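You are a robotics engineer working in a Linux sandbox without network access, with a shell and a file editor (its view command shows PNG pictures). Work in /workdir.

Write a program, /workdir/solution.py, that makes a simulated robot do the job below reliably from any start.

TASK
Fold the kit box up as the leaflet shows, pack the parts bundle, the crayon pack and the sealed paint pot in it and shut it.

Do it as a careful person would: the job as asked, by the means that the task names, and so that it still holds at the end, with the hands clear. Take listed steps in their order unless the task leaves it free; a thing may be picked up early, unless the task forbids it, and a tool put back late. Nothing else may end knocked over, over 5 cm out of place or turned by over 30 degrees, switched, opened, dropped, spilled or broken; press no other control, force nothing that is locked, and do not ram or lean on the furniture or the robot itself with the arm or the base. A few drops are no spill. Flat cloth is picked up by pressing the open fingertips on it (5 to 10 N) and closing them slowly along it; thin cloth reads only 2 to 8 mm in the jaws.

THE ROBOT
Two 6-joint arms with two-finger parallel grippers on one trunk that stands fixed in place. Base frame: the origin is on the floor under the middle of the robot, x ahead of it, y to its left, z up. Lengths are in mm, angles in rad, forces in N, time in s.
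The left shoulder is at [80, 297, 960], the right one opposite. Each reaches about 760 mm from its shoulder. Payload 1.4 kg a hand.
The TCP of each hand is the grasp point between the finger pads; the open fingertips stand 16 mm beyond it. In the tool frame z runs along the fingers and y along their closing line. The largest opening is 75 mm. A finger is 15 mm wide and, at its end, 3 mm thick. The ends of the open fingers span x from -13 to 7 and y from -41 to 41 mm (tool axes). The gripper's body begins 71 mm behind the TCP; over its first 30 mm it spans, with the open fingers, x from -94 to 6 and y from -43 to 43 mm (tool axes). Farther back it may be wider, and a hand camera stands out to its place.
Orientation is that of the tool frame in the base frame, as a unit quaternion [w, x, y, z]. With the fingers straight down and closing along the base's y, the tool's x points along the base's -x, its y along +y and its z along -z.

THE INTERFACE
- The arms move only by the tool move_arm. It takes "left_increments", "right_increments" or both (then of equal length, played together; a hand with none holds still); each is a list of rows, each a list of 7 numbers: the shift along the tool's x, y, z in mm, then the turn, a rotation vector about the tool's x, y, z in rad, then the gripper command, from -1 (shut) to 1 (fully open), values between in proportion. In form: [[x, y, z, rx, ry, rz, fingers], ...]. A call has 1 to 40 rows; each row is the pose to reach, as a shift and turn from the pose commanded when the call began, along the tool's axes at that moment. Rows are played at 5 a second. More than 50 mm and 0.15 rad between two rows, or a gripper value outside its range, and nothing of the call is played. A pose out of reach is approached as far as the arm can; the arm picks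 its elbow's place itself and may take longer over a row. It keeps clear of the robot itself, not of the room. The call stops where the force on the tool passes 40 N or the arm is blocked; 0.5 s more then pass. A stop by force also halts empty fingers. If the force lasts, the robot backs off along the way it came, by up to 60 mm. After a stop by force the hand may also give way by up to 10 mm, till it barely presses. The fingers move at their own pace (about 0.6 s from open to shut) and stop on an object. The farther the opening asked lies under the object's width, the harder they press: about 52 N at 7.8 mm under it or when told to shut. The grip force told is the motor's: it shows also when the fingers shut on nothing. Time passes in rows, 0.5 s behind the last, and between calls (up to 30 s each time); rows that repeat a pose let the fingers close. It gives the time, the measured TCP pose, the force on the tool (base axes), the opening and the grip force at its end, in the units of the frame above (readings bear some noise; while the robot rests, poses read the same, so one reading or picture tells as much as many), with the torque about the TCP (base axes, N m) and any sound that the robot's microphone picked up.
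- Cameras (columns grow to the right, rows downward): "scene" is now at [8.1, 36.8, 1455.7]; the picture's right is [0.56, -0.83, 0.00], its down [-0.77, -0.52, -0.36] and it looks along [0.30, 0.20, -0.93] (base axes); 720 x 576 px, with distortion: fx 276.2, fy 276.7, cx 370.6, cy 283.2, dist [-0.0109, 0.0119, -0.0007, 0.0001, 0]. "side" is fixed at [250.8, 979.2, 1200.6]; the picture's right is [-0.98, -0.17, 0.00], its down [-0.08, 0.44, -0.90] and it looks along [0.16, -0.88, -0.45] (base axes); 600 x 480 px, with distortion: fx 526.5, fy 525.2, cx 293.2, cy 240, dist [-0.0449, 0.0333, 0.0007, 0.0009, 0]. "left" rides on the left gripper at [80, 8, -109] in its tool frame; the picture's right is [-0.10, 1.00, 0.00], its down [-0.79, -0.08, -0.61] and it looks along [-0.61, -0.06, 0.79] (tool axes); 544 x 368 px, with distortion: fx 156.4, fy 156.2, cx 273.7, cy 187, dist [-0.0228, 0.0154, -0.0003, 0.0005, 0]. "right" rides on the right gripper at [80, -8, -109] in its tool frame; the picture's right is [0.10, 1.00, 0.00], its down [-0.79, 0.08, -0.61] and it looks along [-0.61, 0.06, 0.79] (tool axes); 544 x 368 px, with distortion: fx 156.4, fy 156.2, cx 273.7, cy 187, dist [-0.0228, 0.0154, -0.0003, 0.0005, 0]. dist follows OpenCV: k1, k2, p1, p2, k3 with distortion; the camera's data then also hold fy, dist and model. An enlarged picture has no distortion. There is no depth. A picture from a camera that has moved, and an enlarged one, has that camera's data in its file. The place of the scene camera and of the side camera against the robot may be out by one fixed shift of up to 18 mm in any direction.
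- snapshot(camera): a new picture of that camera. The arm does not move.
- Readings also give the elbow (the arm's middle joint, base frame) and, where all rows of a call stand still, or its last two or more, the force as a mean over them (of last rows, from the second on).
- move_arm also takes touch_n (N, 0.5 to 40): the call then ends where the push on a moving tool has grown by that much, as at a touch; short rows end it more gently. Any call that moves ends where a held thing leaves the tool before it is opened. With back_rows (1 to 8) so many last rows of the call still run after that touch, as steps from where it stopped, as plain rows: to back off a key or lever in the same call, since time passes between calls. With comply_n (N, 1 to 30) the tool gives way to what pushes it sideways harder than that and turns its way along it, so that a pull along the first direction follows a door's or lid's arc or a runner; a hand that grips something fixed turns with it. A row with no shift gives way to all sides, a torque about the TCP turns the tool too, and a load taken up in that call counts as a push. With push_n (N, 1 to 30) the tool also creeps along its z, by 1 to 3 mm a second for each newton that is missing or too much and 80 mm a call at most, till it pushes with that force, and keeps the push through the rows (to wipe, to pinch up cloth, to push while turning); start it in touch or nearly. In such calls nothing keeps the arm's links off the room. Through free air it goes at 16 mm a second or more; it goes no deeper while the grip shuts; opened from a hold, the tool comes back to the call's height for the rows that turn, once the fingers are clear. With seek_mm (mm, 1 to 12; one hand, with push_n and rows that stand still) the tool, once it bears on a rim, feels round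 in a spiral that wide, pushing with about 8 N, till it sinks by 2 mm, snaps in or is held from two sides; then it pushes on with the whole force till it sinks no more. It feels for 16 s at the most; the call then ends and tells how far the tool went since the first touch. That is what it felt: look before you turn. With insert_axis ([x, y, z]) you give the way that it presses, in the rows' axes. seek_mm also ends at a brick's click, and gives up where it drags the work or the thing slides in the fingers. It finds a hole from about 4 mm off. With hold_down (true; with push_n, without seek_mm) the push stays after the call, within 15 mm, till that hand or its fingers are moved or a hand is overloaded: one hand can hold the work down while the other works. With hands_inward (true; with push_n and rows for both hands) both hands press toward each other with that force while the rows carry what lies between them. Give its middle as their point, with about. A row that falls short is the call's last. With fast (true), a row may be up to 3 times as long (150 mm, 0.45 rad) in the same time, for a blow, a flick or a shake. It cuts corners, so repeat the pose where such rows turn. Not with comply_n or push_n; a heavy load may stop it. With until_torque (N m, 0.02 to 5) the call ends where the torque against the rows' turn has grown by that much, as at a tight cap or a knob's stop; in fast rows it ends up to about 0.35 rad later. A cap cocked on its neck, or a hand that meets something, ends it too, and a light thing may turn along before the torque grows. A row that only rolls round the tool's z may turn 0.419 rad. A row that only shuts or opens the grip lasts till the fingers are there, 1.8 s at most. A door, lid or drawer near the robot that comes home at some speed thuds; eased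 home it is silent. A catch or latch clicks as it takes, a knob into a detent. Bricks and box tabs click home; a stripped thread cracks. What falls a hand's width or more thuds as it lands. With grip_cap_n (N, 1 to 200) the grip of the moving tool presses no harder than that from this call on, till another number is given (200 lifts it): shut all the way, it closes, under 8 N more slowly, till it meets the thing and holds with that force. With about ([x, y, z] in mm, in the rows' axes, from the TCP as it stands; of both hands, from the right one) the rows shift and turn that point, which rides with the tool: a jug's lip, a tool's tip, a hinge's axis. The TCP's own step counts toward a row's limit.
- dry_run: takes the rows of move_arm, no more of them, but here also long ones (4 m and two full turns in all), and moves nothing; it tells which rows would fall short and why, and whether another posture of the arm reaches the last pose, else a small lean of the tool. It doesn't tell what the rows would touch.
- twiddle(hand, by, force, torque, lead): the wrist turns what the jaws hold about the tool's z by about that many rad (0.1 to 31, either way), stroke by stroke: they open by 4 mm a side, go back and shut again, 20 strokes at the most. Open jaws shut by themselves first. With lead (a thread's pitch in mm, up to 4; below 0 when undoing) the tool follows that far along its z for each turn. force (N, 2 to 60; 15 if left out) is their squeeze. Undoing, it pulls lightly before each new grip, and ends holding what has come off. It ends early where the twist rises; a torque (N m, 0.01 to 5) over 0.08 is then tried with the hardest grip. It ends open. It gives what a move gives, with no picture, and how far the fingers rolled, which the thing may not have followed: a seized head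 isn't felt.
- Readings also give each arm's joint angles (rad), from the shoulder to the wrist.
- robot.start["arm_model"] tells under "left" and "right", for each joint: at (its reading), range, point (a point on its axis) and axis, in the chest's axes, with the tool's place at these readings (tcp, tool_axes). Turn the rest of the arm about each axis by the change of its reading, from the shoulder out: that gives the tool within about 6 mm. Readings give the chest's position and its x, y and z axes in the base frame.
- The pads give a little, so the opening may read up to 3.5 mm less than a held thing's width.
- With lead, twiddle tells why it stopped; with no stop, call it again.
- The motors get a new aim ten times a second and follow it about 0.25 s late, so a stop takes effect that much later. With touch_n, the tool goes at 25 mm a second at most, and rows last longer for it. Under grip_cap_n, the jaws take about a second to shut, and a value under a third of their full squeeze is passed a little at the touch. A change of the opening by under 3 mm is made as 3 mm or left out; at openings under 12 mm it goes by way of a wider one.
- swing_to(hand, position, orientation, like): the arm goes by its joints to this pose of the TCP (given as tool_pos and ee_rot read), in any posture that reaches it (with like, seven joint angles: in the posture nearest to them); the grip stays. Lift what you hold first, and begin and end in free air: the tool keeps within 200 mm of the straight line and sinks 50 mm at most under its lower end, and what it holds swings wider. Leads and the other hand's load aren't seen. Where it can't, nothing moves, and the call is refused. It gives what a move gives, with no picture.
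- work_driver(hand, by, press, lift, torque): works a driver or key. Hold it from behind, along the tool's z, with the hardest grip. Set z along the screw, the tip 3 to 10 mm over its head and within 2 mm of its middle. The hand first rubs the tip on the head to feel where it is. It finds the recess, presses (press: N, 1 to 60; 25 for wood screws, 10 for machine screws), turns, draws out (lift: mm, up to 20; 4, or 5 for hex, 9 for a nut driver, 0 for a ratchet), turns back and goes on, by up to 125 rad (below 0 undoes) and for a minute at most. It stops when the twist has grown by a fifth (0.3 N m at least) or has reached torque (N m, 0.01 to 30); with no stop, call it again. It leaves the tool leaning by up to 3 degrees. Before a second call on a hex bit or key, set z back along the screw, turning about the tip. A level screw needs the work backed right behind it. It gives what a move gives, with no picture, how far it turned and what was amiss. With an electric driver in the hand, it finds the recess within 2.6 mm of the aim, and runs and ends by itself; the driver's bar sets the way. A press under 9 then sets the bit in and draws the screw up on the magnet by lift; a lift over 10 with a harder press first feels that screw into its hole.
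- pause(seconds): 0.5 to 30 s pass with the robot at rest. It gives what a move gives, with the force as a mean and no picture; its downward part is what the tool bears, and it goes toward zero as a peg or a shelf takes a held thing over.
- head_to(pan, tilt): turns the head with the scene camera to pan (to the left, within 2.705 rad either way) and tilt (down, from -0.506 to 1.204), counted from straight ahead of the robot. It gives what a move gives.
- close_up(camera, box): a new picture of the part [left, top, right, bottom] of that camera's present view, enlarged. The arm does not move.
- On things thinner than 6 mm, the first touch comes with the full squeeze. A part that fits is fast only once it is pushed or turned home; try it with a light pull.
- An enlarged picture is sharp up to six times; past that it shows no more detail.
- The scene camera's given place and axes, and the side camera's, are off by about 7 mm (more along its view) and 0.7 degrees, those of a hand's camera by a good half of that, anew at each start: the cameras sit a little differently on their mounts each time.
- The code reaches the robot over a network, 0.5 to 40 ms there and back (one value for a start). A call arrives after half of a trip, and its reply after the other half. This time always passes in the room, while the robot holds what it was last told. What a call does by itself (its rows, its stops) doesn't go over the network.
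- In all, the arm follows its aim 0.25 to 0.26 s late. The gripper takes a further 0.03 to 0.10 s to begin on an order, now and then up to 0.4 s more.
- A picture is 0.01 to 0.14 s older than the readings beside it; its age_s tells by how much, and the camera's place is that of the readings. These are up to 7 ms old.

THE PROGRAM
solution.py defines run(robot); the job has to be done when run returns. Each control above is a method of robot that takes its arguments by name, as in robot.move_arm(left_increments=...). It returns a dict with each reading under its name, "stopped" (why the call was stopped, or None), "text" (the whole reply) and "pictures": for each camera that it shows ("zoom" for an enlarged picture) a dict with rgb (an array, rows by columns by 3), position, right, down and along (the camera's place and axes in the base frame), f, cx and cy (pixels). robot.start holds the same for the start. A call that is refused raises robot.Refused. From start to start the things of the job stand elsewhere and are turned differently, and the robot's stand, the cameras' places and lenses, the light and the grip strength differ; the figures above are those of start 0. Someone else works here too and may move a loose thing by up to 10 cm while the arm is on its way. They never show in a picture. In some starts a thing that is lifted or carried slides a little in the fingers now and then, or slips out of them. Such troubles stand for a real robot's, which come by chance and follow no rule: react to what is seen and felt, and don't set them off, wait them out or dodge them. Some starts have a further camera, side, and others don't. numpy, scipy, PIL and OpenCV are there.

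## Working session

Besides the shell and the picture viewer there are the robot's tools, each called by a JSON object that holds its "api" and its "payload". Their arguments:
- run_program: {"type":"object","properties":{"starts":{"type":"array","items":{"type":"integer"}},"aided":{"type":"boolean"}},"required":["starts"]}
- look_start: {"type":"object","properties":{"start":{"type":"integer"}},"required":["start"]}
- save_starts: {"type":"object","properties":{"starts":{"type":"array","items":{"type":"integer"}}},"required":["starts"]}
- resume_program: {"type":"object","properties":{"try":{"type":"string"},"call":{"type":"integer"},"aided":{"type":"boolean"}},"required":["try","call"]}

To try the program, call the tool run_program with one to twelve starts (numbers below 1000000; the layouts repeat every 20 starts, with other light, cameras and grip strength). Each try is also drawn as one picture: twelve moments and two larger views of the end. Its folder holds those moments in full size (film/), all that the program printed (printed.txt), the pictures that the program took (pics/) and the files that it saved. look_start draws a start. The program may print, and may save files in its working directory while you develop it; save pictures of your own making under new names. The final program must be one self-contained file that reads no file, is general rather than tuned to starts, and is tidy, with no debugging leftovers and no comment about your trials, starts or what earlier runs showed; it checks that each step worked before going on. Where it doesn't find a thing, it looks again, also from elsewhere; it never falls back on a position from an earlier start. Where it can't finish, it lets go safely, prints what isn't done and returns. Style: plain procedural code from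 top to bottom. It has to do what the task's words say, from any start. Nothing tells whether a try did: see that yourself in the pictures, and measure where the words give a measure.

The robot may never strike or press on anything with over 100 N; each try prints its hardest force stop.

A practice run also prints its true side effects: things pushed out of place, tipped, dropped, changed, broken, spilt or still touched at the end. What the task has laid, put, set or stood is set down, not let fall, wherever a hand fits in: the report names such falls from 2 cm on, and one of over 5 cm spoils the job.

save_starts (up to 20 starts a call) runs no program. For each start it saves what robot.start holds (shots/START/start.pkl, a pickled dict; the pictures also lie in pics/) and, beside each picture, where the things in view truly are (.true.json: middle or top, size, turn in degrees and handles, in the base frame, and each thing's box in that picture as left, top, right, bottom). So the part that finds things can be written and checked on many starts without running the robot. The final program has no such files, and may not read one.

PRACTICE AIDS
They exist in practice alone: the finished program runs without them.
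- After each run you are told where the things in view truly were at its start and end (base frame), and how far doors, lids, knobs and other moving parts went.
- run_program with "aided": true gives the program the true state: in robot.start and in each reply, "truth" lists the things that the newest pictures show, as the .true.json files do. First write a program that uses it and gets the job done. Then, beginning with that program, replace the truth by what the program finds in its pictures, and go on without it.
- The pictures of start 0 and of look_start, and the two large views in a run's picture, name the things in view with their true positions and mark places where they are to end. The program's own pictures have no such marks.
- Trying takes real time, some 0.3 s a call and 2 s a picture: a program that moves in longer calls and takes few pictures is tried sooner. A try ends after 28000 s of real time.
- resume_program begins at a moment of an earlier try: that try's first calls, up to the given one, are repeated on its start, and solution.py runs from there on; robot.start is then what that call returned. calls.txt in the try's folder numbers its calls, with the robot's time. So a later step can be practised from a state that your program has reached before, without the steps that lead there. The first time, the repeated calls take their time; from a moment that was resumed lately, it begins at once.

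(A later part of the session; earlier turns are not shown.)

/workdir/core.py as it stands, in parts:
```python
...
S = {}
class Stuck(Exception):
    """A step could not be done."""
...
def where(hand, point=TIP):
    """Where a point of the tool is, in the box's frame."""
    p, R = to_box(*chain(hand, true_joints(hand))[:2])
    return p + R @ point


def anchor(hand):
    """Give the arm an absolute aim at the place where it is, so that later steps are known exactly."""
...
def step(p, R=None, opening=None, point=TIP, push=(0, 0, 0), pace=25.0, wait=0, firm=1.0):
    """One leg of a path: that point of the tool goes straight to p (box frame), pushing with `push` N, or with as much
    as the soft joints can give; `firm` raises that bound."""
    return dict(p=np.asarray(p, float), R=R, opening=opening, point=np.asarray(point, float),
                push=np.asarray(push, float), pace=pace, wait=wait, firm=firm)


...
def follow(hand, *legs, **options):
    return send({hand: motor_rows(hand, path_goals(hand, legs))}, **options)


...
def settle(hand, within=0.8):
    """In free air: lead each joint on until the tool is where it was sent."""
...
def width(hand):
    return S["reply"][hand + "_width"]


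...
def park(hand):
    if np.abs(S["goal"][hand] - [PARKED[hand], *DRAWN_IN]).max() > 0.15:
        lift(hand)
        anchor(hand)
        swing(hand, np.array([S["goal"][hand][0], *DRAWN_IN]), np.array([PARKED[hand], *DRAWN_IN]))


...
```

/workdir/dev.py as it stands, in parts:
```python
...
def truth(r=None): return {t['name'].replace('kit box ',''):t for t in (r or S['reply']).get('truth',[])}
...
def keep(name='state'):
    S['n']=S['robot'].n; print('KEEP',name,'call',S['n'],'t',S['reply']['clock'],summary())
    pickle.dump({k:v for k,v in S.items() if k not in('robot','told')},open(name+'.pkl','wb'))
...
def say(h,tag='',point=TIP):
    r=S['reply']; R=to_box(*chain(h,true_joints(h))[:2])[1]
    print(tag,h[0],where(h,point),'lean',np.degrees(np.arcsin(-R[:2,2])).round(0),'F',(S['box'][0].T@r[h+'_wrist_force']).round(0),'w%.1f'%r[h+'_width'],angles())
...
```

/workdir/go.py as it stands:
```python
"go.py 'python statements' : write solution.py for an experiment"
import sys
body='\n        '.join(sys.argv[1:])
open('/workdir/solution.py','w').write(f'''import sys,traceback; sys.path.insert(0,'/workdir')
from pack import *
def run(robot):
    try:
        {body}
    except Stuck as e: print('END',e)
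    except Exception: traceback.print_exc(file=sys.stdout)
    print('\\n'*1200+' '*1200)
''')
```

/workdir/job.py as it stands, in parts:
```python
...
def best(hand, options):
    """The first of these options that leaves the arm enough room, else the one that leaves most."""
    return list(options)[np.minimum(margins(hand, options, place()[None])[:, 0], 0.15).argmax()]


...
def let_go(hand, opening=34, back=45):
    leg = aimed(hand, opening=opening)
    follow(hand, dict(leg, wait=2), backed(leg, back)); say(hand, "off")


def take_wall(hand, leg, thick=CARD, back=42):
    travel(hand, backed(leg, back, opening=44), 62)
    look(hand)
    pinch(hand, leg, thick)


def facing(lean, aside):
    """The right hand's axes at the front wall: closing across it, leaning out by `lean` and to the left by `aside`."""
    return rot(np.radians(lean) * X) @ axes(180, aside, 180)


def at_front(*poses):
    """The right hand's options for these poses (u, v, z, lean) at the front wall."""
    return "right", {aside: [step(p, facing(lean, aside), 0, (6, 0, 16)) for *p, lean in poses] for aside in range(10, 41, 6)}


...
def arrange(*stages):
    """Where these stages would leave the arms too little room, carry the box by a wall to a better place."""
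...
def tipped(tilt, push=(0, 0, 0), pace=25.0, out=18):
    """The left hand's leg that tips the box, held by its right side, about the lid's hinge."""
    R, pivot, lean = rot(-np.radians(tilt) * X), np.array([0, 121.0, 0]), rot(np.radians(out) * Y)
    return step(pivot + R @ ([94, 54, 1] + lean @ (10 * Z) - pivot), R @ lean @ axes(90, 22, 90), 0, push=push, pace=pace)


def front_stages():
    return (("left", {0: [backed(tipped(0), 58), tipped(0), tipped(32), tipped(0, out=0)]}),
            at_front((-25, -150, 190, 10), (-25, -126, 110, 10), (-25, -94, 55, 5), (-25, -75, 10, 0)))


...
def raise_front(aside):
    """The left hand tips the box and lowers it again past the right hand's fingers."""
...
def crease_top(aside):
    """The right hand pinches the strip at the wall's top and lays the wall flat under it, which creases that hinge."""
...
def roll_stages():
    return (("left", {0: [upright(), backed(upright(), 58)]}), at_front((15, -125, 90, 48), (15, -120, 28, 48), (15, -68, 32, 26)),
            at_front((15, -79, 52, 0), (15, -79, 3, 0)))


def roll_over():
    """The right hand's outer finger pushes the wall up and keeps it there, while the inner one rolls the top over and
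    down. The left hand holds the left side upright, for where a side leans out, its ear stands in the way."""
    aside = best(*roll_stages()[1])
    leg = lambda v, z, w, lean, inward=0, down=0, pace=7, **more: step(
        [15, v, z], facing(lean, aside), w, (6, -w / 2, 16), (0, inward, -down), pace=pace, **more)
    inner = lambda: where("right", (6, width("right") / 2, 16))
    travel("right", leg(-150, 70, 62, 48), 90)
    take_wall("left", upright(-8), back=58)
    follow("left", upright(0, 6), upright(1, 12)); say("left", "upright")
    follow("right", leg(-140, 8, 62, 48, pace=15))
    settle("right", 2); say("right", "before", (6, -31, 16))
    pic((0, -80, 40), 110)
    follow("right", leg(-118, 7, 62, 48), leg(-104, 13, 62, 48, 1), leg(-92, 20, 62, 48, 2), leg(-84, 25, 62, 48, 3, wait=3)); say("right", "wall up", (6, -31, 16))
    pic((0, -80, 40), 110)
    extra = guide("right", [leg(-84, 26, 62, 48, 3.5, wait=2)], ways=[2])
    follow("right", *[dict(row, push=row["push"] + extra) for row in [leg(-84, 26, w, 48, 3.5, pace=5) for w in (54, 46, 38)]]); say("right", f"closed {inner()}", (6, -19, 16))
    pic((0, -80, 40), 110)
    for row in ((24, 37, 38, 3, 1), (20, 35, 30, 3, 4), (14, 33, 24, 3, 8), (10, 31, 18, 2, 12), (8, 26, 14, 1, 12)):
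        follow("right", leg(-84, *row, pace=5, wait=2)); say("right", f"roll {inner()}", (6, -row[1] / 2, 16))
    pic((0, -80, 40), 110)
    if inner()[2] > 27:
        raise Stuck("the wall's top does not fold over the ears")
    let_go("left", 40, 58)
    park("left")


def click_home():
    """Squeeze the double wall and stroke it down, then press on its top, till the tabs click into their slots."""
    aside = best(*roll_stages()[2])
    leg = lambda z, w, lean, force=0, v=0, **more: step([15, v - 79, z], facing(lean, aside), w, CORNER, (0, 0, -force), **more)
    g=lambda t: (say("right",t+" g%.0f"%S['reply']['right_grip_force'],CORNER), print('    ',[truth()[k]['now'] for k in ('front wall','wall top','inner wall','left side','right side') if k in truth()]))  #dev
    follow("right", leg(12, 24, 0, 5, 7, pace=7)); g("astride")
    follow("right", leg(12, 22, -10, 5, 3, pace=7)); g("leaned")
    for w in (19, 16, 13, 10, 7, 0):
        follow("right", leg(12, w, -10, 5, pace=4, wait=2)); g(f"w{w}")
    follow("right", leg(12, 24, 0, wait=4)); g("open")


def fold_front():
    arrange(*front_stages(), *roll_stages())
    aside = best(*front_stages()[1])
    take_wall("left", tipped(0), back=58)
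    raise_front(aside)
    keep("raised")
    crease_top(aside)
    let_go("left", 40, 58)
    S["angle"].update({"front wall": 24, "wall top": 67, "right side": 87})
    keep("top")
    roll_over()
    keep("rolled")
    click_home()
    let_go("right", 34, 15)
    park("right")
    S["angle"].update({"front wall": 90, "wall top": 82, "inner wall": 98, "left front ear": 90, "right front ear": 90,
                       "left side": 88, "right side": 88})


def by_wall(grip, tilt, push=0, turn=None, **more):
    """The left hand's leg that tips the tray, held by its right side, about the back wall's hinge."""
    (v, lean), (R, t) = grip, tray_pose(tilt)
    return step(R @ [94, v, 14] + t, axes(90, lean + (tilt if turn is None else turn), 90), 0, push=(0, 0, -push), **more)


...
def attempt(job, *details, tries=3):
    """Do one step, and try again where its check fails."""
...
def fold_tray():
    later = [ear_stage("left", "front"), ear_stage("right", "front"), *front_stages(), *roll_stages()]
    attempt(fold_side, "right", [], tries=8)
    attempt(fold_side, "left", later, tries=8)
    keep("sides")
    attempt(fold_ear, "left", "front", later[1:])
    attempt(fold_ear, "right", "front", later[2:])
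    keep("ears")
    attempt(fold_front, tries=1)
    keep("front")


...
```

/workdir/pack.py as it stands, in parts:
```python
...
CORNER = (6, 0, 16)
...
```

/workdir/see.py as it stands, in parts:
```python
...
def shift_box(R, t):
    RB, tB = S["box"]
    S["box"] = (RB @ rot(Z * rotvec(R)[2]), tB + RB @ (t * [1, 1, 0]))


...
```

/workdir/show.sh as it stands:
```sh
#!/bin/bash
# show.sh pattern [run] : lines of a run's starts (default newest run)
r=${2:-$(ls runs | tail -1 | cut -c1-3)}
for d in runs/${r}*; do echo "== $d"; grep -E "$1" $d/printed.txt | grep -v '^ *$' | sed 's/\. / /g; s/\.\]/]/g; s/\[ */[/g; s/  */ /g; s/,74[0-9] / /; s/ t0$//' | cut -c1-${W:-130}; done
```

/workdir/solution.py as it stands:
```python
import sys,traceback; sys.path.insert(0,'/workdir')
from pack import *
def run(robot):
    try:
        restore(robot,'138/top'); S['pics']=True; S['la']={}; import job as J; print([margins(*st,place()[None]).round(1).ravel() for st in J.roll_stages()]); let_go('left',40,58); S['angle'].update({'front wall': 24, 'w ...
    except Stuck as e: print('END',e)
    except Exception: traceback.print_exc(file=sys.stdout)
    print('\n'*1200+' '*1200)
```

```bash
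cd /workdir && W=150 ./show.sh '.' | tail -32
```

```text
upright l [-95.3 51.7 10.6] lean [1 22] F [-1 1 5] w2.1 LS=90 FW=17 box 408,166 53
before r [16.7 -140.6 14.9] lean [-40 -35] F [-5 3 1] w61.6 
wall up r [19.2 -99 24.8] lean [-42 -32] F [9 -8 -2] w61.9 LFE=88 FW=60 box 407,171 54 t1
guide [2] [0 0 0] r [18.6 -97.5 24.4] lean [-42 -32] F [2 -5 -2] w61.9 FW=62 box 407,171 54 t2
closed [18.7 -64.2 53.8] r [18.6 -90.5 26.2] lean [-41 -33] F [-7 0 1] w38.1 LS=91 FW=78 WT=73 IW=2 box 407,172 55 t2
roll [18.1 -58.5 47.7] r [18.2 -88.3 24.8] lean [-41 -28] F [2 -3 -2] w38.1 RFE=92 FW=84 WT=76 box 407,171 54
roll [18.5 -54.6 40.6] r [18.6 -85 22.9] lean [-41 -22] F [4 -5 2] w35.3 RS=85 LFE=90 RFE=102 FW=90 IW=4 box 406,171 54
roll [17.1 -55.1 29.1] r [17 -85 15.7] lean [-41 -18] F [6 -5 5] w32.5 RS=92 WT=96 IW=7
roll [15 -56.8 22.5] r [14.6 -85.3 12 ] lean [-40 -15] F [6 -5 10] w29.7 RFE=98 IW=16
roll [15.3 -61.1 17.3] r [15 -85.5 10.8] lean [-40 -11] F [1 -2 10] w24.5 RFE=94 WT=99 IW=32
off l [-92.4 74.1 65.9] lean [1 22] F [-1 -2 -2] w40.2 
KEEP rolled call 216 t 386.6 LS=90 RS=92 LFE=90 RFE=90 FW=91 WT=99 IW=33 LBE=-10 box 406,171 54
astride g2 r [15.4 -74.1 12.3] lean [-34 -0] F [-9 -1 5] w24.5 RFE=90 IW=42 box 405,171 54
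 [90.7, 98.9, 41.7, 90.4, 92.0]
 ! stopped in row 4 (right hand): the held thing left the tool; the commanded []
leaned g10 r [15.9 -75 15 ] lean [-34 7] F [8 -1 2] w22.4 IW=53 box 404,173 53
 [90.7, 98.7, 53.2, 90.4, 92.0]
w19 g22 r [15.1 -76.3 14.8] lean [-35 7] F [1 1 2] w21.7 WT=97 IW=56 box 403,173 53
 [90.7, 97.1, 55.5, 90.4, 92.0]
w16 g27 r [15 -75.2 14.7] lean [-35 6] F [3 -1 3] w18.9 LS=90 LFE=94 RFE=94 WT=87 IW=71
 [90.8, 86.7, 70.7, 89.6, 90.9]
w13 g20 r [16.1 -75 17.4] lean [-35 6] F [2 -1 3] w15.4 WT=75 IW=90 box 402,175 53 t1
 [90.8, 74.9, 90.4, 89.5, 90.8]
 ! stopped in row 3 (right hand): the held thing left the tool; the commanded []
w10 g16 r [16.7 -74.2 19.3] lean [-35 6] F [1 0 3] w12.2 RS=88 LFE=91 RFE=91 WT=69 IW=104 box 401,178 52 t1
 [90.7, 68.8, 104.3, 88.5, 87.5]
w7 g28 r [16.9 -74.2 19.1] lean [-35 6] F [-6 -0 3] w9.8 WT=70 IW=110 box 400,179 52 t1
 [90.7, 70.4, 109.7, 88.2, 87.6]
w0 g51 r [17 -74.4 19 ] lean [-35 6] F [4 -1 5] w9.4 
 [90.7, 70.4, 109.7, 88.2, 87.6]
open g0 r [20.3 -77 17 ] lean [-35 -0] F [-8 1 1] w23.8 LS=88 LFE=89 RFE=89 FW=86 WT=73 IW=74 box 406,179 53
 [86.3, 73.3, 74.2, 87.6, 87.6]
```

```bash
cd /workdir && cat > x3.py <<'E'
from pack import *
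def g(t):
    T=truth(); a=[T[k]['now'] for k in ('front wall','wall top','inner wall') if k in T]
    c=np.radians(np.cumsum(a)); L=np.array([37.2,6.7,37.4]); r=S['reply']
    print(t,'g%.0f w%.1f'%(r['right_grip_force'],r['right_width']),where('right',CORNER),'Fz%.0f'%r['right_wrist_force'][2],a,'v%.1f drop%.2f'%(-81.5-L@np.cos(c),2.23-(L@np.sin(c)-1.35*abs(np.cos(c[2])))) if len(a)==3 else '')
def a(caps):
    aside=best(*at_front((-30,-79,52,0),(-30,-79,3,0))); print(aside)
    leg = lambda z, w, lean=0, force=0, v=0,u=-30, **more: step([u, v - 79, z], facing(lean, aside), w, CORNER, (0, 0, -force), **more)
    follow("right", leg(12, 24, 0, 3, 5, u=15, pace=7), leg(12, 24, 0, 3, 5, pace=12)); g("astride")
    follow("right", *[leg(10, w, 0, 5, pace=4, wait=1) for w in (20, 16, 12)], leg(10, 0, 0, 5, wait=8), grip_cap_n=200); g("squeezed")
    follow("right", leg(10, 0, wait=2)); g("unloaded")
    shift_box(np.eye(3), (where("right", CORNER) + 79 * Y) * Y)
    for cap,F in caps:
        follow("right", leg(10, 30, wait=2), leg(22, 30, pace=6, wait=1), grip_cap_n=cap); g("open")
        follow("right", leg(22, 0, wait=8)); g(f"cap {cap}")
        follow("right", leg(22, 0, 0, F/2, pace=6, wait=1)); g("half")
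        follow("right", leg(20, 0, 0, F, pace=6, wait=3)); g("full")
        follow("right", leg(where('right',CORNER)[2], 0, 0, 0, pace=12, wait=1)); g("off")
        if S['clicks']: break
    follow("right", leg(10, 30, wait=4)); g("open")
E
python3 go.py "restore(robot,'145/rolled'); S['la']={}; import x3; x3.a([(7,18),(12,18),(4,18)])"
```

```text
(no output)
```

{"api": "resume_program", "payload": {"try": "145_start24", "call": 216, "aided": true}}

```text
start 24: the program ran to its end; ended at 387 s after 0 calls; force stops 0; side effects: kit box front is still touched; kit box inner is still touched; picture: runs/146_start24/film.png
truly, at the start (base frame, mm): kit box middle [431.0, 137.0, 741.0], turned 54.0 degrees; parts bundle middle [594.0, -34.0, 755.0], turned 146.0 degrees; kit box inside top [430.0, 138.0, 743.0], turned 54.0 degrees; crayon pack middle [639.0, 33.0, 755.0], turned 146.0 degrees; sealed paint pot middle [684.0, 99.0, 759.0], turned 146.0 degrees; kit box left front ear middle [446.0, -13.0, 741.0], turned to 0.0 degrees (shut 90.0, open 0.0); kit box left side middle [365.0, 46.0, 741.0], turned to 0.0 degrees (shut 90.0, open 0.0); kit box back wall middle [350.0, 196.0, 741.0], turned to -0.0 degrees (shut 90.0, open 0.0); kit box lid middle [274.0, 253.0, 741.0], turned to 0.0 degrees (shut 90.0, open 0.0); kit box right back ear middle [418.0, 286.0, 741.0], turned to 0.0 degrees (shut 90.0, open 0.0); kit box right lid wing middle [333.0, 337.0, 741.0], turned to 0.0 degrees (shut 90.0, open 0.0); kit box left lid wing middle [211.0, 171.0, 741.0], turned to 0.0 degrees (shut 90.0, open 0.0); kit box left back ear middle [285.0, 105.0, 741.0], turned to 0.0 degrees (shut 90.0, open 0.0); kit box lid flap middle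 [201.0, 306.0, 741.0], turned to 0.0 degrees (shut 90.0, open 0.0); kit box right side middle [498.0, 228.0, 741.0], turned to 0.0 degrees (shut 90.0, open 0.0); kit box front wall middle [512.0, 78.0, 741.0], turned to -0.0 degrees (shut 90.0, open 0.0)
truly, at the end (base frame, mm): kit box middle [406.0, 171.0, 741.0], turned 54.0 degrees; parts bundle middle [596.0, -34.0, 755.0], turned 145.0 degrees; kit box inside top [405.0, 172.0, 743.0], turned 54.0 degrees; crayon pack middle [641.0, 32.0, 755.0], turned 146.0 degrees; sealed paint pot middle [686.0, 98.0, 759.0], turned 146.0 degrees; kit box wall top middle [469.0, 126.0, 778.0], turned to 99.0 degrees (shut 90.0, open 0.0); kit box inner wall middle [456.0, 136.0, 765.0], turned to 33.0 degrees (shut 90.0, open 0.0); kit box front wall middle [472.0, 124.0, 760.0], turned to 90.7 degrees (shut 90.0, open 0.0); kit box right front ear middle [511.0, 183.0, 759.0], turned to 90.0 degrees (shut 90.0, open 0.0); kit box left front ear middle [428.0, 68.0, 760.0], turned to 90.0 degrees (shut 90.0, open 0.0); kit box right side middle [461.0, 247.0, 760.0], turned to 92.0 degrees (shut 90.0, open 0.0); kit box left side middle [351.0, 95.0, 760.0], turned to 90.3 degrees (shut 90.0, open 0.0); kit box back wall middle [325.0, 230.0, 742.0], turned to 0.1 degrees (shut 90.0, open 0.0); kit box right back ear middle [380.0, 306.0, 760.0], turned to -2.8 degrees (shut 90.0, open 0.0); goods board middle [642.0, 31.0, 743.0], turned 145.0 degrees; kit box left back ear middle [269.0, 150.0, 760.0], turned to -9.5 degrees (shut 90.0, open 0.0)
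truly, parts that move: kit box left front ear turns from 90 (shut) to 0 (open) degrees: 0 at the start, 0 to 90.1 on the way, 90 at the end; kit box left side turns from 90 (shut) to 0 (open) degrees: 0 at the start, 0 to 91.4 on the way, 90.3 at the end; kit box back wall turns from 90 (shut) to 0 (open) degrees: -0 at the start, -0 to 0.6 on the way, 0.1 at the end; kit box lid turns from 90 (shut) to 0 (open) degrees: 0 at the start, -0.1 to 0 on the way, -0.1 at the end; kit box right back ear turns from 90 (shut) to 0 (open) degrees: 0 at the start, -2.8 to 0 on the way, -2.8 at the end; kit box right lid wing turns from 90 (shut) to 0 (open) degrees: 0 at the start, 0 to 0.8 on the way, 0.8 at the end; kit box left lid wing turns from 90 (shut) to 0 (open) degrees: 0 at the start, 0 to 0.4 on the way, 0.4 at the end; kit box left back ear turns from 90 (shut) to 0 (open) degrees: 0 at the start, -9.5 to 0 on the way, -9.5 at the end
  12.] [ 0.8  1.4  0.4  0.9  1.5 -0.1] [396.4 169.3 737.1]
END the right hand can't reach its work
```

```bash
cd /workdir && W=150 ./show.sh '.' | tail -32
```

```text
== runs/146_start24
22
 ! [15 -74 12] [0.8 1.4 0.4 0.9 1.5 -0.1] [396.4 169.3 737.1]
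END the right hand can't reach its work
```

```bash
cd /workdir && sed -i 's/follow("right", leg(12, 24, 0, 3, 5, u=15, pace=7), leg(12, 24, 0, 3, 5, pace=12))/follow("right", leg(12, 25, 0, 3, 5, pace=9))/' x3.py
```

```text
(no output)
```

{"api": "resume_program", "payload": {"try": "145_start24", "call": 216, "aided": true}}

```text
start 24: the program ran to its end; ended at 422 s after 19 calls; force stops 0; side effects: kit box front is still touched; kit box inner is still touched; picture: runs/147_start24/film.png
truly, at the start (base frame, mm): kit box middle [431.0, 137.0, 741.0], turned 54.0 degrees; parts bundle middle [594.0, -34.0, 755.0], turned 146.0 degrees; kit box inside top [430.0, 138.0, 743.0], turned 54.0 degrees; crayon pack middle [639.0, 33.0, 755.0], turned 146.0 degrees; sealed paint pot middle [684.0, 99.0, 759.0], turned 146.0 degrees; kit box left front ear middle [446.0, -13.0, 741.0], turned to 0.0 degrees (shut 90.0, open 0.0); kit box left side middle [365.0, 46.0, 741.0], turned to 0.0 degrees (shut 90.0, open 0.0); kit box back wall middle [350.0, 196.0, 741.0], turned to -0.0 degrees (shut 90.0, open 0.0); kit box lid middle [274.0, 253.0, 741.0], turned to 0.0 degrees (shut 90.0, open 0.0); kit box right back ear middle [418.0, 286.0, 741.0], turned to 0.0 degrees (shut 90.0, open 0.0); kit box right lid wing middle [333.0, 337.0, 741.0], turned to 0.0 degrees (shut 90.0, open 0.0); kit box left lid wing middle [211.0, 171.0, 741.0], turned to 0.0 degrees (shut 90.0, open 0.0); kit box left back ear middle [285.0, 105.0, 741.0], turned to 0.0 degrees (shut 90.0, open 0.0); kit box lid flap middle [201.0, 306.0, 741.0], turned to 0.0 degrees (shut 90.0, open 0.0); kit box right side middle [498.0, 228.0, 741.0], turned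 to 0.0 degrees (shut 90.0, open 0.0); kit box front wall middle [512.0, 78.0, 741.0], turned to -0.0 degrees (shut 90.0, open 0.0)
truly, at the end (base frame, mm): kit box middle [373.0, 130.0, 741.0], turned 53.0 degrees; parts bundle middle [596.0, -34.0, 755.0], turned 145.0 degrees; kit box inside top [371.0, 131.0, 743.0], turned 53.0 degrees; crayon pack middle [641.0, 32.0, 755.0], turned 146.0 degrees; sealed paint pot middle [686.0, 98.0, 759.0], turned 146.0 degrees; kit box inner wall middle [423.0, 91.0, 765.0], turned to 44.8 degrees (shut 90.0, open 0.0); kit box wall top middle [436.0, 82.0, 778.0], turned to 94.7 degrees (shut 90.0, open 0.0); kit box front wall middle [438.0, 80.0, 760.0], turned to 87.4 degrees (shut 90.0, open 0.0); kit box right side middle [430.0, 205.0, 760.0], turned to 89.4 degrees (shut 90.0, open 0.0); kit box left side middle [315.0, 55.0, 760.0], turned to 89.4 degrees (shut 90.0, open 0.0); kit box back wall middle [293.0, 191.0, 741.0], turned to 0.0 degrees (shut 90.0, open 0.0); kit box right back ear middle [351.0, 266.0, 760.0], turned to -2.7 degrees (shut 90.0, open 0.0); kit box left back ear middle [234.0, 113.0, 760.0], turned to -9.4 degrees (shut 90.0, open 0.0); goods board middle [642.0, 31.0, 743.0], turned 145.0 degrees; kit box lid middle [217.0, 249.0, 741.0], turned to -0.0 degrees (shut 90.0, open 0.0); kit box right lid wing middle [278.0, 333.0, 742.0], turned to 0.7 degrees (shut 90.0, open 0.0)
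truly, parts that move: kit box left front ear turns from 90 (shut) to 0 (open) degrees: 0 at the start, 0 to 90 on the way, 89.3 at the end; kit box left side turns from 90 (shut) to 0 (open) degrees: 0 at the start, 0 to 90.4 on the way, 89.4 at the end; kit box back wall turns from 90 (shut) to 0 (open) degrees: -0 at the start, -0 to 2.2 on the way, 0 at the end; kit box lid turns from 90 (shut) to 0 (open) degrees: 0 at the start, -0.1 to 1.1 on the way, -0 at the end; kit box right back ear turns from 90 (shut) to 0 (open) degrees: 0 at the start, -2.8 to 0 on the way, -2.7 at the end; kit box right lid wing turns from 90 (shut) to 0 (open) degrees: 0 at the start, 0 to 0.7 on the way, 0.7 at the end; kit box left lid wing turns from 90 (shut) to 0 (open) degrees: 0 at the start, 0 to 0 on the way, 0 at the end; kit box left back ear turns from 90 (shut) to 0 (open) degrees: 0 at the start, -9.5 to 0 on the way, -9.4 at the end
, 58.6] v-59.7 drop-0.04
open g1 w30.1 [-32.7 -75.6  12.4] Fz2 [87.4, 94.7, 44.8] v-50.9 drop-6.46
```

```bash
cd /workdir && W=150 ./show.sh '.' | tail -32
```

```text
== runs/147_start24
22
astride g4 w24.8 [-23.1 -71.7 15.5] Fz3 [90.7, 98.6, 36.8] v-48.5 drop-6.00
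squeezed g36 w16.4 [-23.4 -75.8 13.7] Fz6 [90.2, 97.9, 55.1] v-57.9 drop-0.03
unloaded g35 w16.4 [-22.1 -75.8 16.1] Fz2 [90.0, 97.8, 55.5] v-58.1 drop-0.04
open g2 w29.7 [-30 -74.6 25 ] Fz-2 [87.0, 94.5, 38.3] v-48.0 drop-9.77
cap 7 g4 w20.3 [-28.6 -74.7 28.7] Fz-2 [87.0, 90.7, 50.0] v-51.6 drop-6.62
half g7 w17.8 [-38.9 -72.9 18.5] Fz3 [87.7, 90.9, 58.9] v-56.2 drop-2.84
full g7 w17.8 [-41.6 -72.5 8.5] Fz15 [88.2, 97.2, 58.9] v-59.8 drop-0.04
off g5 w17.8 [-32.7 -74.9 15.7] Fz1 [88.2, 97.2, 58.9] v-59.8 drop-0.04
open g2 w30.1 [-27.9 -75.7 26 ] Fz-2 [86.2, 90.2, 41.0] v-47.6 drop-11.52
cap 12 g12 w15.4 [-27.5 -76.9 28.6] Fz-2 [88.2, 96.6, 59.7] v-59.9 drop-0.05
half g14 w15.7 [-35.6 -75.5 18.8] Fz3 [88.2, 96.7, 59.6] v-59.9 drop-0.04
full g15 w16.1 [-39.2 -74.4 12.5] Fz15 [88.2, 96.7, 59.6] v-59.9 drop-0.04
off g15 w16.1 [-36.6 -75.6 16.6] Fz4 [88.2, 96.7, 59.6] v-59.9 drop-0.04
open g1 w30.1 [-29.3 -76.4 28.6] Fz-2 [85.7, 88.2, 40.8] v-46.9 drop-13.18
cap 4 g2 w22.0 [-29.1 -76.4 29 ] Fz-1 [86.6, 88.9, 47.4] v-49.6 drop-8.98
half g4 w18.5 [-40.6 -75.2 20.2] Fz4 [88.0, 94.9, 50.3] v-53.7 drop-3.85
full g6 w18.5 [-43.8 -74.9 8.7] Fz13 [88.2, 97.4, 58.6] v-59.7 drop-0.04
off g7 w18.9 [-34.3 -75.4 12.3] Fz4 [88.2, 97.4, 58.6] v-59.7 drop-0.04
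open g1 w30.1 [-32.7 -75.6 12.4] Fz2 [87.4, 94.7, 44.8] v-50.9 drop-6.46
```

```bash
cd /workdir && python3 - <<'E'
s=open('x3.py').read()
a=s.index('def a(')
s=s[:a]+'''def a(caps):
    aside=best(*at_front((15,-79,52,0),(15,-79,3,0))); print(aside)
    leg = lambda z, w, lean=0, force=0, v=0,u=15, **more: step([u, v - 79, z], facing(lean, aside), w, CORNER, (0, 0, -force), **more)
    follow("right", leg(10, 24, 0, 7, 6, pace=7), leg(9, 22, -12, 6, 3, pace=7), grip_cap_n=200); g("astride")
    for w in (16, 12, 8, 4, 0):
        follow("right", leg(9, w, -12, 2, pace=4, wait=2)); g(f"w{w}")
    follow("right", leg(9, 0, 0, wait=6)); g("unloaded")
    shift_box(np.eye(3), (where("right", CORNER) + 79 * Y) * Y)
    follow("right", leg(12, 40, v=3, wait=2)); g('open'); keep('squeezed')
    aside=best(*at_front((-30,-79,52,0),(-30,-79,3,0))); print(aside)
    for cap,F in caps:
        follow("right", leg(15, 36, u=-30, wait=2), leg(22, 30, u=-30, pace=6, wait=1), grip_cap_n=cap); g("open")
        follow("right", leg(22, 0, u=-30, wait=8)); g(f"cap {cap}")
        follow("right", leg(22, 0, 0, F/2, u=-30, pace=6, wait=1)); g("half")
        follow("right", leg(20, 0, 0, F, u=-30, pace=6, wait=3)); g("full")
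        follow("right", leg(where('right',CORNER)[2], 0, 0, 0, u=-30, pace=12, wait=1)); g("off")
        if S['clicks']: break
    follow("right", leg(10, 30, u=-30, wait=4)); g("open")
'''
open('x3.py','w').write(s)
E
```

```text
(no output)
```

{"api": "resume_program", "payload": {"try": "145_start24", "call": 216, "aided": true}}

```text
start 24: the program ran to its end; ended at 418 s after 16 calls; force stops 0; side effects: none; picture: runs/148_start24/film.png
truly, at the start (base frame, mm): kit box middle [431.0, 137.0, 741.0], turned 54.0 degrees; parts bundle middle [594.0, -34.0, 755.0], turned 146.0 degrees; kit box inside top [430.0, 138.0, 743.0], turned 54.0 degrees; crayon pack middle [639.0, 33.0, 755.0], turned 146.0 degrees; sealed paint pot middle [684.0, 99.0, 759.0], turned 146.0 degrees; kit box left front ear middle [446.0, -13.0, 741.0], turned to 0.0 degrees (shut 90.0, open 0.0); kit box left side middle [365.0, 46.0, 741.0], turned to 0.0 degrees (shut 90.0, open 0.0); kit box back wall middle [350.0, 196.0, 741.0], turned to -0.0 degrees (shut 90.0, open 0.0); kit box lid middle [274.0, 253.0, 741.0], turned to 0.0 degrees (shut 90.0, open 0.0); kit box right back ear middle [418.0, 286.0, 741.0], turned to 0.0 degrees (shut 90.0, open 0.0); kit box right lid wing middle [333.0, 337.0, 741.0], turned to 0.0 degrees (shut 90.0, open 0.0); kit box left lid wing middle [211.0, 171.0, 741.0], turned to 0.0 degrees (shut 90.0, open 0.0); kit box left back ear middle [285.0, 105.0, 741.0], turned to 0.0 degrees (shut 90.0, open 0.0); kit box lid flap middle [201.0, 306.0, 741.0], turned to 0.0 degrees (shut 90.0, open 0.0); kit box right side middle [498.0, 228.0, 741.0], turned to 0.0 degrees (shut 90.0, open 0.0); kit box front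 wall middle [512.0, 78.0, 741.0], turned to -0.0 degrees (shut 90.0, open 0.0)
truly, at the end (base frame, mm): kit box middle [403.0, 177.0, 742.0], turned 53.0 degrees; parts bundle middle [596.0, -34.0, 755.0], turned 145.0 degrees; kit box inside top [402.0, 178.0, 743.0], turned 53.0 degrees; crayon pack middle [641.0, 32.0, 755.0], turned 146.0 degrees; sealed paint pot middle [686.0, 98.0, 759.0], turned 146.0 degrees; kit box wall top middle [466.0, 129.0, 779.0], turned to 80.5 degrees (shut 90.0, open 0.0); kit box inner wall middle [463.0, 132.0, 762.0], turned to 98.2 degrees (shut 90.0, open 0.0); kit box front wall middle [469.0, 127.0, 760.0], turned to 89.3 degrees (shut 90.0, open 0.0); kit box left front ear middle [423.0, 73.0, 760.0], turned to 89.4 degrees (shut 90.0, open 0.0); kit box left side middle [346.0, 102.0, 760.0], turned to 89.3 degrees (shut 90.0, open 0.0); kit box right side middle [461.0, 252.0, 760.0], turned to 88.3 degrees (shut 90.0, open 0.0); kit box back wall middle [324.0, 238.0, 742.0], turned to -0.2 degrees (shut 90.0, open 0.0); kit box left back ear middle [265.0, 159.0, 760.0], turned to -9.4 degrees (shut 90.0, open 0.0); goods board middle [642.0, 31.0, 743.0], turned 145.0 degrees; kit box right back ear middle [382.0, 313.0, 760.0], turned to -2.7 degrees (shut 90.0, open 0.0); kit box lid middle [248.0, 295.0, 741.0], turned to 0.1 degrees (shut 90.0, open 0.0)
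truly, parts that move: kit box left front ear turns from 90 (shut) to 0 (open) degrees: 0 at the start, 0 to 93.7 on the way, 89.4 at the end; kit box left side turns from 90 (shut) to 0 (open) degrees: 0 at the start, 0 to 90.4 on the way, 89.3 at the end; kit box back wall turns from 90 (shut) to 0 (open) degrees: -0 at the start, -0.3 to 2.5 on the way, -0.2 at the end; kit box lid turns from 90 (shut) to 0 (open) degrees: 0 at the start, -0.3 to 0.4 on the way, 0.1 at the end; kit box right back ear turns from 90 (shut) to 0 (open) degrees: 0 at the start, -2.8 to 0 on the way, -2.7 at the end; kit box right lid wing turns from 90 (shut) to 0 (open) degrees: 0 at the start, 0 to 0 on the way, 0 at the end; kit box left lid wing turns from 90 (shut) to 0 (open) degrees: 0 at the start, 0 to 0 on the way, 0 at the end; kit box left back ear turns from 90 (shut) to 0 (open) degrees: 0 at the start, -9.5 to 0 on the way, -9.4 at the end
0, 100.5] v-75.2 drop1.21
open g0 w29.7 [-31.2 -81.    9.9] Fz2 [89.3, 80.5, 98.2] v-74.1 drop1.27
```

```bash
cd /workdir && W=150 ./show.sh '.' | tail -32
```

```text
== runs/148_start24
34
astride g16 w24.1 [16.2 -75 11.1] Fz6 [90.7, 98.3, 53.8] v-57.3 drop-0.04
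w16 g18 w18.2 [19.2 -74.4 16.9] Fz3 [90.8, 78.4, 84.1] v-63.7 drop-0.01
 ! stopped in row 2 (right hand): the held thing left the tool; the commanded []
 SOUND ['heard: click, click']
w12 g8 w11.2 [21.8 -76.3 18.9] Fz2 [90.7, 79.9, 100.7] v-75.3 drop1.36
w8 g22 w10.8 [21.2 -76.2 18.2] Fz4 [90.7, 79.9, 100.7] v-75.3 drop1.36
w4 g22 w10.8 [21.2 -76.2 18.2] Fz4 [90.7, 79.9, 100.7] v-75.3 drop1.36
w0 g45 w10.5 [21.6 -76.2 18.4] Fz5 [90.7, 79.8, 100.8] v-75.3 drop1.35
unloaded g37 w8.8 [19 -79.1 13.4] Fz1 [89.5, 78.6, 101.9] v-75.3 drop1.05
open g0 w39.9 [14.8 -75.5 13.1] Fz-2 [89.3, 78.9, 99.8] v-74.1 drop1.09
KEEP squeezed call 226 t 405.9 LS=89 RS=88 LFE=90 RFE=90 FW=89 WT=79 IW=100 LBE=-9 box 402,180 53
22
open g0 w28.7 [-30 -81 24.1] Fz-2 [89.3, 78.9, 99.8] v-74.1 drop1.09
cap 7 g26 w8.8 [-29.4 -81 25.9] Fz0 [89.4, 78.9, 100.5] v-74.5 drop1.09
half g26 w8.8 [-32 -80.7 23.1] Fz4 [89.4, 79.2, 100.5] v-74.7 drop1.12
full g25 w8.8 [-33.5 -79 18.5] Fz16 [89.5, 80.1, 100.5] v-75.3 drop1.22
off g25 w8.8 [-32.2 -80.9 24.1] Fz1 [89.5, 80.0, 100.5] v-75.2 drop1.21
open g0 w29.7 [-31.2 -81 9.9] Fz2 [89.3, 80.5, 98.2] v-74.1 drop1.27
```

```bash
cd /workdir && python3 - <<'E'
s=open('job.py').read()
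a=s.index('def click_home('); b=s.index('def fold_front(')
s=s[:a]+'''def astride(u, z, w, lean=0, force=0, v=0, **more):
    """The right hand's leg with a finger on each side of the front wall, pressing down with that force."""
    aside = best(*at_front((u, -79, 52, 0), (u, -79, 3, 0)))
    return step([u, v - 79, z], facing(lean, aside), w, CORNER, (0, 0, -force), **more)


def drive_tabs(u):
    """Leaning inward, one fingertip drives the inner wall's edge across the base, toward the slots."""
    follow("right", astride(u, 10, 24, 0, 7, 6, pace=7), astride(u, 9, 22, -12, 6, 3, pace=7), grip_cap_n=200); tell("astride")
    for w in (16, 12, 8, 4, 0):
        follow("right", astride(u, 9, w, -12, 2, pace=4, wait=2)); tell(f"w{w}")
    follow("right", astride(u, 9, 0, wait=4)); tell("squeezed")
    if not 6 < width("right") < 12:
        raise Stuck("the front wall did not roll over")
    shift_box(np.eye(3), (where("right", CORNER) + 79 * Y) * Y)
    follow("right", astride(u, 12, 40, v=3, wait=2))


def stroke_down():
    """With a light grip the fingers slide down the double wall and take the inner one along."""
    follow("right", astride(-30, 15, 36, v=3), astride(-30, 24, 30, pace=6), grip_cap_n=7)
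    follow("right", astride(-30, 24, 0, wait=8)); tell("light")
    follow("right", astride(-30, 22, 0, 0, 18, pace=6, wait=3)); tell("stroked")
    follow("right", astride(-30, where("right", CORNER)[2], 0, pace=12))
    follow("right", astride(-30, 12, 40, v=3, wait=2), grip_cap_n=200); tell("open")


def press_top(v):
    follow("right", astride(-30, 12, 60, v=8), astride(-30, 54, 60, v=8))
    anchor("right")
    follow("right", astride(-30, 52, 0, v=v, wait=2))
    settle("right")
    follow("right", astride(-30, 38, 0, v=v, pace=3)); tell("on top")
    for force in (9, 17):
        if where("right", CORNER)[2] > 30:
            follow("right", astride(-30, 39, 0, 0, force, v, pace=5, wait=2)); tell(f"press {force}")
    follow("right", astride(-30, 39, 0, v=v, pace=8), astride(-30, 60, 0), astride(-30, 60, 60, v=8, wait=2)); tell("off")


def click_home():
    for u, v in ((15, 1.5), (-30, 3.5), (-30, -1), (-30, 2)):
        drive_tabs(u)
        if not S["clicks"]:
            stroke_down()
        press_top(v)
        if S["clicks"]:
            return
        follow("right", astride(-30, 30, 60, v=12), astride(-30, 12, 34, v=8, pace=10))
    raise Stuck("the front wall's tabs did not click")


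'''+s[b:]
s=s.replace('''    click_home()
    let_go("right", 34, 15)
''','''    click_home()
''')
open('job.py','w').write(s)
s=open('dev.py').read()
s+='''def tell(t):
    T=truth(); a=[T[k]['now'] for k in ('front wall','wall top','inner wall') if k in T]; r=S['reply']; s=''
    if len(a)==3:
        c=np.radians(np.cumsum(a)); L=np.array([37.2,6.7,37.4]); s='v%.1f drop%.2f'%(-81.5-L@np.cos(c),2.23-(L@np.sin(c)-1.35*abs(np.cos(c[2]))))
    print('tab',t,'g%.0f w%.1f'%(r['right_grip_force'],r['right_width']),where('right',(6,0,16)),'Fz%.0f'%r['right_wrist_force'][2],a,s)
'''
open('dev.py','w').write(s)
E
grep -n "say" build.py; python3 go.py "restore(robot,'148/squeezed'); S['la']={}; import job as J; J.press_top(1.5); follow('right', astride(-30, 30, 60, v=12), astride(-30, 12, 34, v=8, pace=10)); J.press_top(3.5)"
```

```text
13:        l=re.sub(r'; say\(.*$','',l)
```

{"api": "resume_program", "payload": {"try": "148_start24", "call": 226, "aided": true}}

```text
start 24: the program ran to its end; ended at 433 s after 21 calls; force stops 0; side effects: none; picture: runs/149_start24/film.png
truly, at the start (base frame, mm): kit box middle [431.0, 137.0, 741.0], turned 54.0 degrees; parts bundle middle [594.0, -34.0, 755.0], turned 146.0 degrees; kit box inside top [430.0, 138.0, 743.0], turned 54.0 degrees; crayon pack middle [639.0, 33.0, 755.0], turned 146.0 degrees; sealed paint pot middle [684.0, 99.0, 759.0], turned 146.0 degrees; kit box left front ear middle [446.0, -13.0, 741.0], turned to 0.0 degrees (shut 90.0, open 0.0); kit box left side middle [365.0, 46.0, 741.0], turned to 0.0 degrees (shut 90.0, open 0.0); kit box back wall middle [350.0, 196.0, 741.0], turned to -0.0 degrees (shut 90.0, open 0.0); kit box lid middle [274.0, 253.0, 741.0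], turned to 0.0 degrees (shut 90.0, open 0.0); kit box right back ear middle [418.0, 286.0, 741.0], turned to 0.0 degrees (shut 90.0, open 0.0); kit box right lid wing middle [333.0, 337.0, 741.0], turned to 0.0 degrees (shut 90.0, open 0.0); kit box left lid wing middle [211.0, 171.0, 741.0], turned to 0.0 degrees (shut 90.0, open 0.0); kit box left back ear middle [285.0, 105.0, 741.0], turned to 0.0 degrees (shut 90.0, open 0.0); kit box lid flap middle [201.0, 306.0, 741.0], turned to 0.0 degrees (shut 90.0, open 0.0); kit box right side middle [498.0, 228.0, 741.0], turned to 0.0 degrees (shut 90.0, open 0.0); kit box front wall middle [512.0, 78.0, 741.0], turned to -0.0 degrees (shut 90.0, open 0.0)
truly, at the end (base frame, mm): kit box middle [402.0, 180.0, 742.0], turned 53.0 degrees; parts bundle middle [596.0, -34.0, 755.0], turned 145.0 degrees; kit box inside top [401.0, 181.0, 743.0], turned 53.0 degrees; crayon pack middle [641.0, 32.0, 755.0], turned 146.0 degrees; sealed paint pot middle [686.0, 98.0, 759.0], turned 146.0 degrees; kit box wall top middle [465.0, 132.0, 779.0], turned to 88.0 degrees (shut 90.0, open 0.0); kit box inner wall middle [462.0, 134.0, 761.0], turned to 90.9 degrees (shut 90.0, open 0.0); kit box left front ear middle [421.0, 75.0, 760.0], turned to 89.4 degrees (shut 90.0, open 0.0); kit box front wall middle [467.0, 130.0, 760.0], turned to 89.2 degrees (shut 90.0, open 0.0); kit box left side middle [345.0, 105.0, 760.0], turned to 89.3 degrees (shut 90.0, open 0.0); kit box right side middle [460.0, 255.0, 760.0], turned to 88.6 degrees (shut 90.0, open 0.0); kit box left back ear middle [264.0, 162.0, 760.0], turned to -9.4 degrees (shut 90.0, open 0.0); kit box back wall middle [323.0, 241.0, 742.0], turned to -0.1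 degrees (shut 90.0, open 0.0); kit box right back ear middle [381.0, 316.0, 760.0], turned to -2.7 degrees (shut 90.0, open 0.0); goods board middle [642.0, 31.0, 743.0], turned 145.0 degrees; kit box lid middle [247.0, 298.0, 741.0], turned to 0.0 degrees (shut 90.0, open 0.0)
truly, parts that move: kit box left front ear turns from 90 (shut) to 0 (open) degrees: 0 at the start, 0 to 93.7 on the way, 89.4 at the end; kit box left side turns from 90 (shut) to 0 (open) degrees: 0 at the start, 0 to 90.4 on the way, 89.3 at the end; kit box back wall turns from 90 (shut) to 0 (open) degrees: -0 at the start, -0.2 to 2.5 on the way, -0.1 at the end; kit box lid turns from 90 (shut) to 0 (open) degrees: 0 at the start, -0.3 to 0.4 on the way, 0 at the end; kit box right back ear turns from 90 (shut) to 0 (open) degrees: 0 at the start, -2.8 to 0 on the way, -2.7 at the end; kit box right lid wing turns from 90 (shut) to 0 (open) degrees: 0 at the start, 0 to 0 on the way, 0 at the end; kit box left lid wing turns from 90 (shut) to 0 (open) degrees: 0 at the start, 0 to 0 on the way, 0 at the end; kit box left back ear turns from 90 (shut) to 0 (open) degrees: 0 at the start, -9.5 to 0 on the way, -9.4 at the end
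91.1] v-74.1 drop2.11
tab off g0 w59.5 [-29.5 -73.3  57.6] Fz-1 [89.2, 88.0, 90.9] v-74.1 drop2.13
```

```bash
cd /workdir && W=150 ./show.sh '.' | tail -32
```

```text
== runs/149_start24
tab on top g39 w0.0 [-29.1 -77.4 39.3] Fz2 [89.3, 78.9, 99.8] v-74.1 drop1.09
tab press 9 g40 w0.0 [-33.1 -75.5 32.9] Fz8 [89.3, 79.5, 99.2] v-74.1 drop1.16
tab press 17 g40 w0.0 [-35.2 -75.8 29.3] Fz15 [89.2, 83.2, 95.6] v-74.1 drop1.57
tab off g0 w59.8 [-29 -73.2 59.4] Fz-1 [89.2, 83.3, 95.5] v-74.1 drop1.58
tab on top g37 w0.0 [-28.5 -74.3 39.5] Fz2 [89.2, 83.3, 95.5] v-74.1 drop1.58
tab press 9 g38 w0.0 [-32.8 -73.7 32.4] Fz7 [89.2, 83.8, 95.1] v-74.1 drop1.64
tab press 17 g37 w0.0 [-33.6 -73.3 30.2] Fz14 [89.2, 87.8, 91.1] v-74.1 drop2.11
tab off g0 w59.5 [-29.5 -73.3 57.6] Fz-1 [89.2, 88.0, 90.9] v-74.1 drop2.13
```

```bash
cd /workdir && python3 - <<'E'
s=open('job.py').read()
s=s.replace('''            at_front((-25, -150, 190, 10), (-25, -126, 110, 10), (-25, -94, 55, 5), (-25, -75, 10, 0)))''',
'''            at_front((-25, -150, 190, 10), (-25, -126, 110, 10), (-25, -94, 55, 5), (-15, -128, 88, 10), (-15, -82, 31, 0),
                     (-15, -102, 26, 32), (-15, -113, 8, -48)))''')
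s=s.replace('''    for force in (9, 17):
        if where("right", CORNER)[2] > 30:''','''    for force in (9, 18):
        if where("right", CORNER)[2] > 27:''')
s=s.replace("((15, 1.5), (-30, 3.5), (-30, -1), (-30, 2))","((15, 3.5), (-30, 2), (-30, 5), (-30, 0))")
a=s.index('def fold_front('); b=s.index('def by_wall(')
s=s[:a]+'''def crease_front():
    arrange(*front_stages(), *roll_stages())
    aside = best(*front_stages()[1])
    take_wall("left", tipped(0), back=58)
    raise_front(aside)
    S["angle"].update({"front wall": 50, "right side": 87})
    keep("raised")
    crease_top(aside)
    let_go("left", 40, 58)
    S["angle"].update({"front wall": 24, "wall top": 67})


def fold_front():
    roll_over()
    keep("rolled")
    click_home()
    park("right")
    S["angle"].update({"front wall": 89, "wall top": 87, "inner wall": 92, "left front ear": 90, "right front ear": 90,
                       "left side": 89, "right side": 89})


'''+s[b:]
s=s.replace('''    attempt(fold_front, tries=1)
''','''    attempt(crease_front)
    keep("top")
    attempt(fold_front)
''')
s=s.replace('''    follow("right", leg(-118, 7, 62, 48), leg(-104, 13, 62, 48, 1), leg(-92, 20, 62, 48, 2), leg(-84, 25, 62, 48, 3, wait=3)); say("right", "wall up", (6, -31, 16))
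''','''    follow("right", leg(-118, 7, 62, 48), leg(-104, 13, 62, 48, 1), leg(-92, 20, 62, 48, 2), leg(-84, 25, 62, 48, 3, wait=3)); say("right", "wall up", (6, -31, 16))
    S["angle"]["front wall"] = 55
''')
open('job.py','w').write(s)
s=open('build.py').read()
s=s.replace("r'; say\\(.*$'","r'; (say|tell)\\(.*$'")
open('build.py','w').write(s)
E
cat build.py | head -30; cat mockall.sh; grep -n "width" mock.py; sed -n '/^def run/,$p' pack.py
```

```text
"build the self-contained solution.py (or another file name) from core/see/job/pack"
import re,sys,ast,builtins
head=open('head.txt').read()
out=[]
for f in ('core','see','job','pack'):
    L=[]
    for l in open(f+'.py').read().split('\n'):
        if re.match(r'from (core|see|dev|job) import',l): continue
        if l.endswith('#dev'):
            m=re.match(r'(\s*\S.*?); (print|told_good)\(',l)
            if m and not l.strip().startswith(('print','told','if')): L.append(m.group(1))
            continue
        l=re.sub(r'; (say|tell)\(.*$','',l)
        if re.match(r'\s*(pic|keep)\(',l): continue
        l=l.replace(' or S.get("once")','').replace('begin(robot)','wake(robot)')
        L.append(l)
    out.append('\n'.join(L).strip('\n'))
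src=head+'\n\n\n'.join(out)+'\n'
src=re.sub(r'except ([^\n]*) as trouble:\n((?:(?!trouble)[^\n]*\n){1,2}?)(?=\s{0,4}\S)',lambda m:m.group(0),src)
tree=ast.parse(src)
names={n.id for n in ast.walk(tree) if isinstance(n,ast.Name) and isinstance(n.ctx,ast.Load)}
bound={n.id for n in ast.walk(tree) if isinstance(n,ast.Name) and not isinstance(n.ctx,ast.Load)}|{n.name for n in ast.walk(tree) if isinstance(n,(ast.FunctionDef,ast.ClassDef,ast.ExceptHandler))}|{n.arg for n in ast.walk(tree) if isinstance(n,ast.arg)}|{(a.asname or a.name) for n in ast.walk(tree) if isinstance(n,(ast.Import,ast.ImportFrom)) for a in n.names}
print('undefined',names-bound-set(dir(builtins)),'unused',bound-names-{None,'_','run'},'lines',src.count('\n'),'longest',max(map(len,src.split('\n'))))
open(sys.argv[1] if len(sys.argv)>1 else 'solution.py','w').write(src)
#!/bin/bash
cd /workdir
OMP_NUM_THREADS=1 python3 mock.py 0 1 2 3 4 5 6 7 8 9 > /tmp/ma.txt 2>&1 &
OMP_NUM_THREADS=1 python3 mock.py 10 11 12 13 14 15 16 17 18 19 > /tmp/mb.txt 2>&1 &
wait; cat /tmp/ma.txt /tmp/mb.txt | sed 's/\. / /g; s/\.\]/]/g; s/\[ */[/g; s/  */ /g' | cut -c1-170
9:        r[h+'_joint angles']=np.insert(S['goal'][h]-S['offset'][h],2,0); r[h+'_width']=max(S['opening'][h],2.3 if h=='left' else 8.4); r[h+'_wrist_force']=np.zeros(3)
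57:            packmod.width=lambda h:GOODS[n][0][1]-2; i=len(log); PUT(n,x,packed); plan=log[i][-1]
def run(robot):
    steps = [("folding the box", (fold_tray, fold_back, fold_lid)), ("packing the goods", (lambda: attempt(pack, tries=2),)),
             ("shutting the box", (lambda: attempt(shut),))]
    begin(robot)
    try:
        attempt(calibrate)
        keep("cal")
        while steps:
            for part in steps[0][1]:
                part()
            keep(steps[0][0].split()[0])
            steps.pop(0)
    except (Stuck, robot.Refused) as trouble:
        print(f"Not done: {', '.join(name for name, _ in steps)} ({trouble}).")
        S["holds"] = False
        back_off()
    for hand in HANDS:
        park(hand)
```

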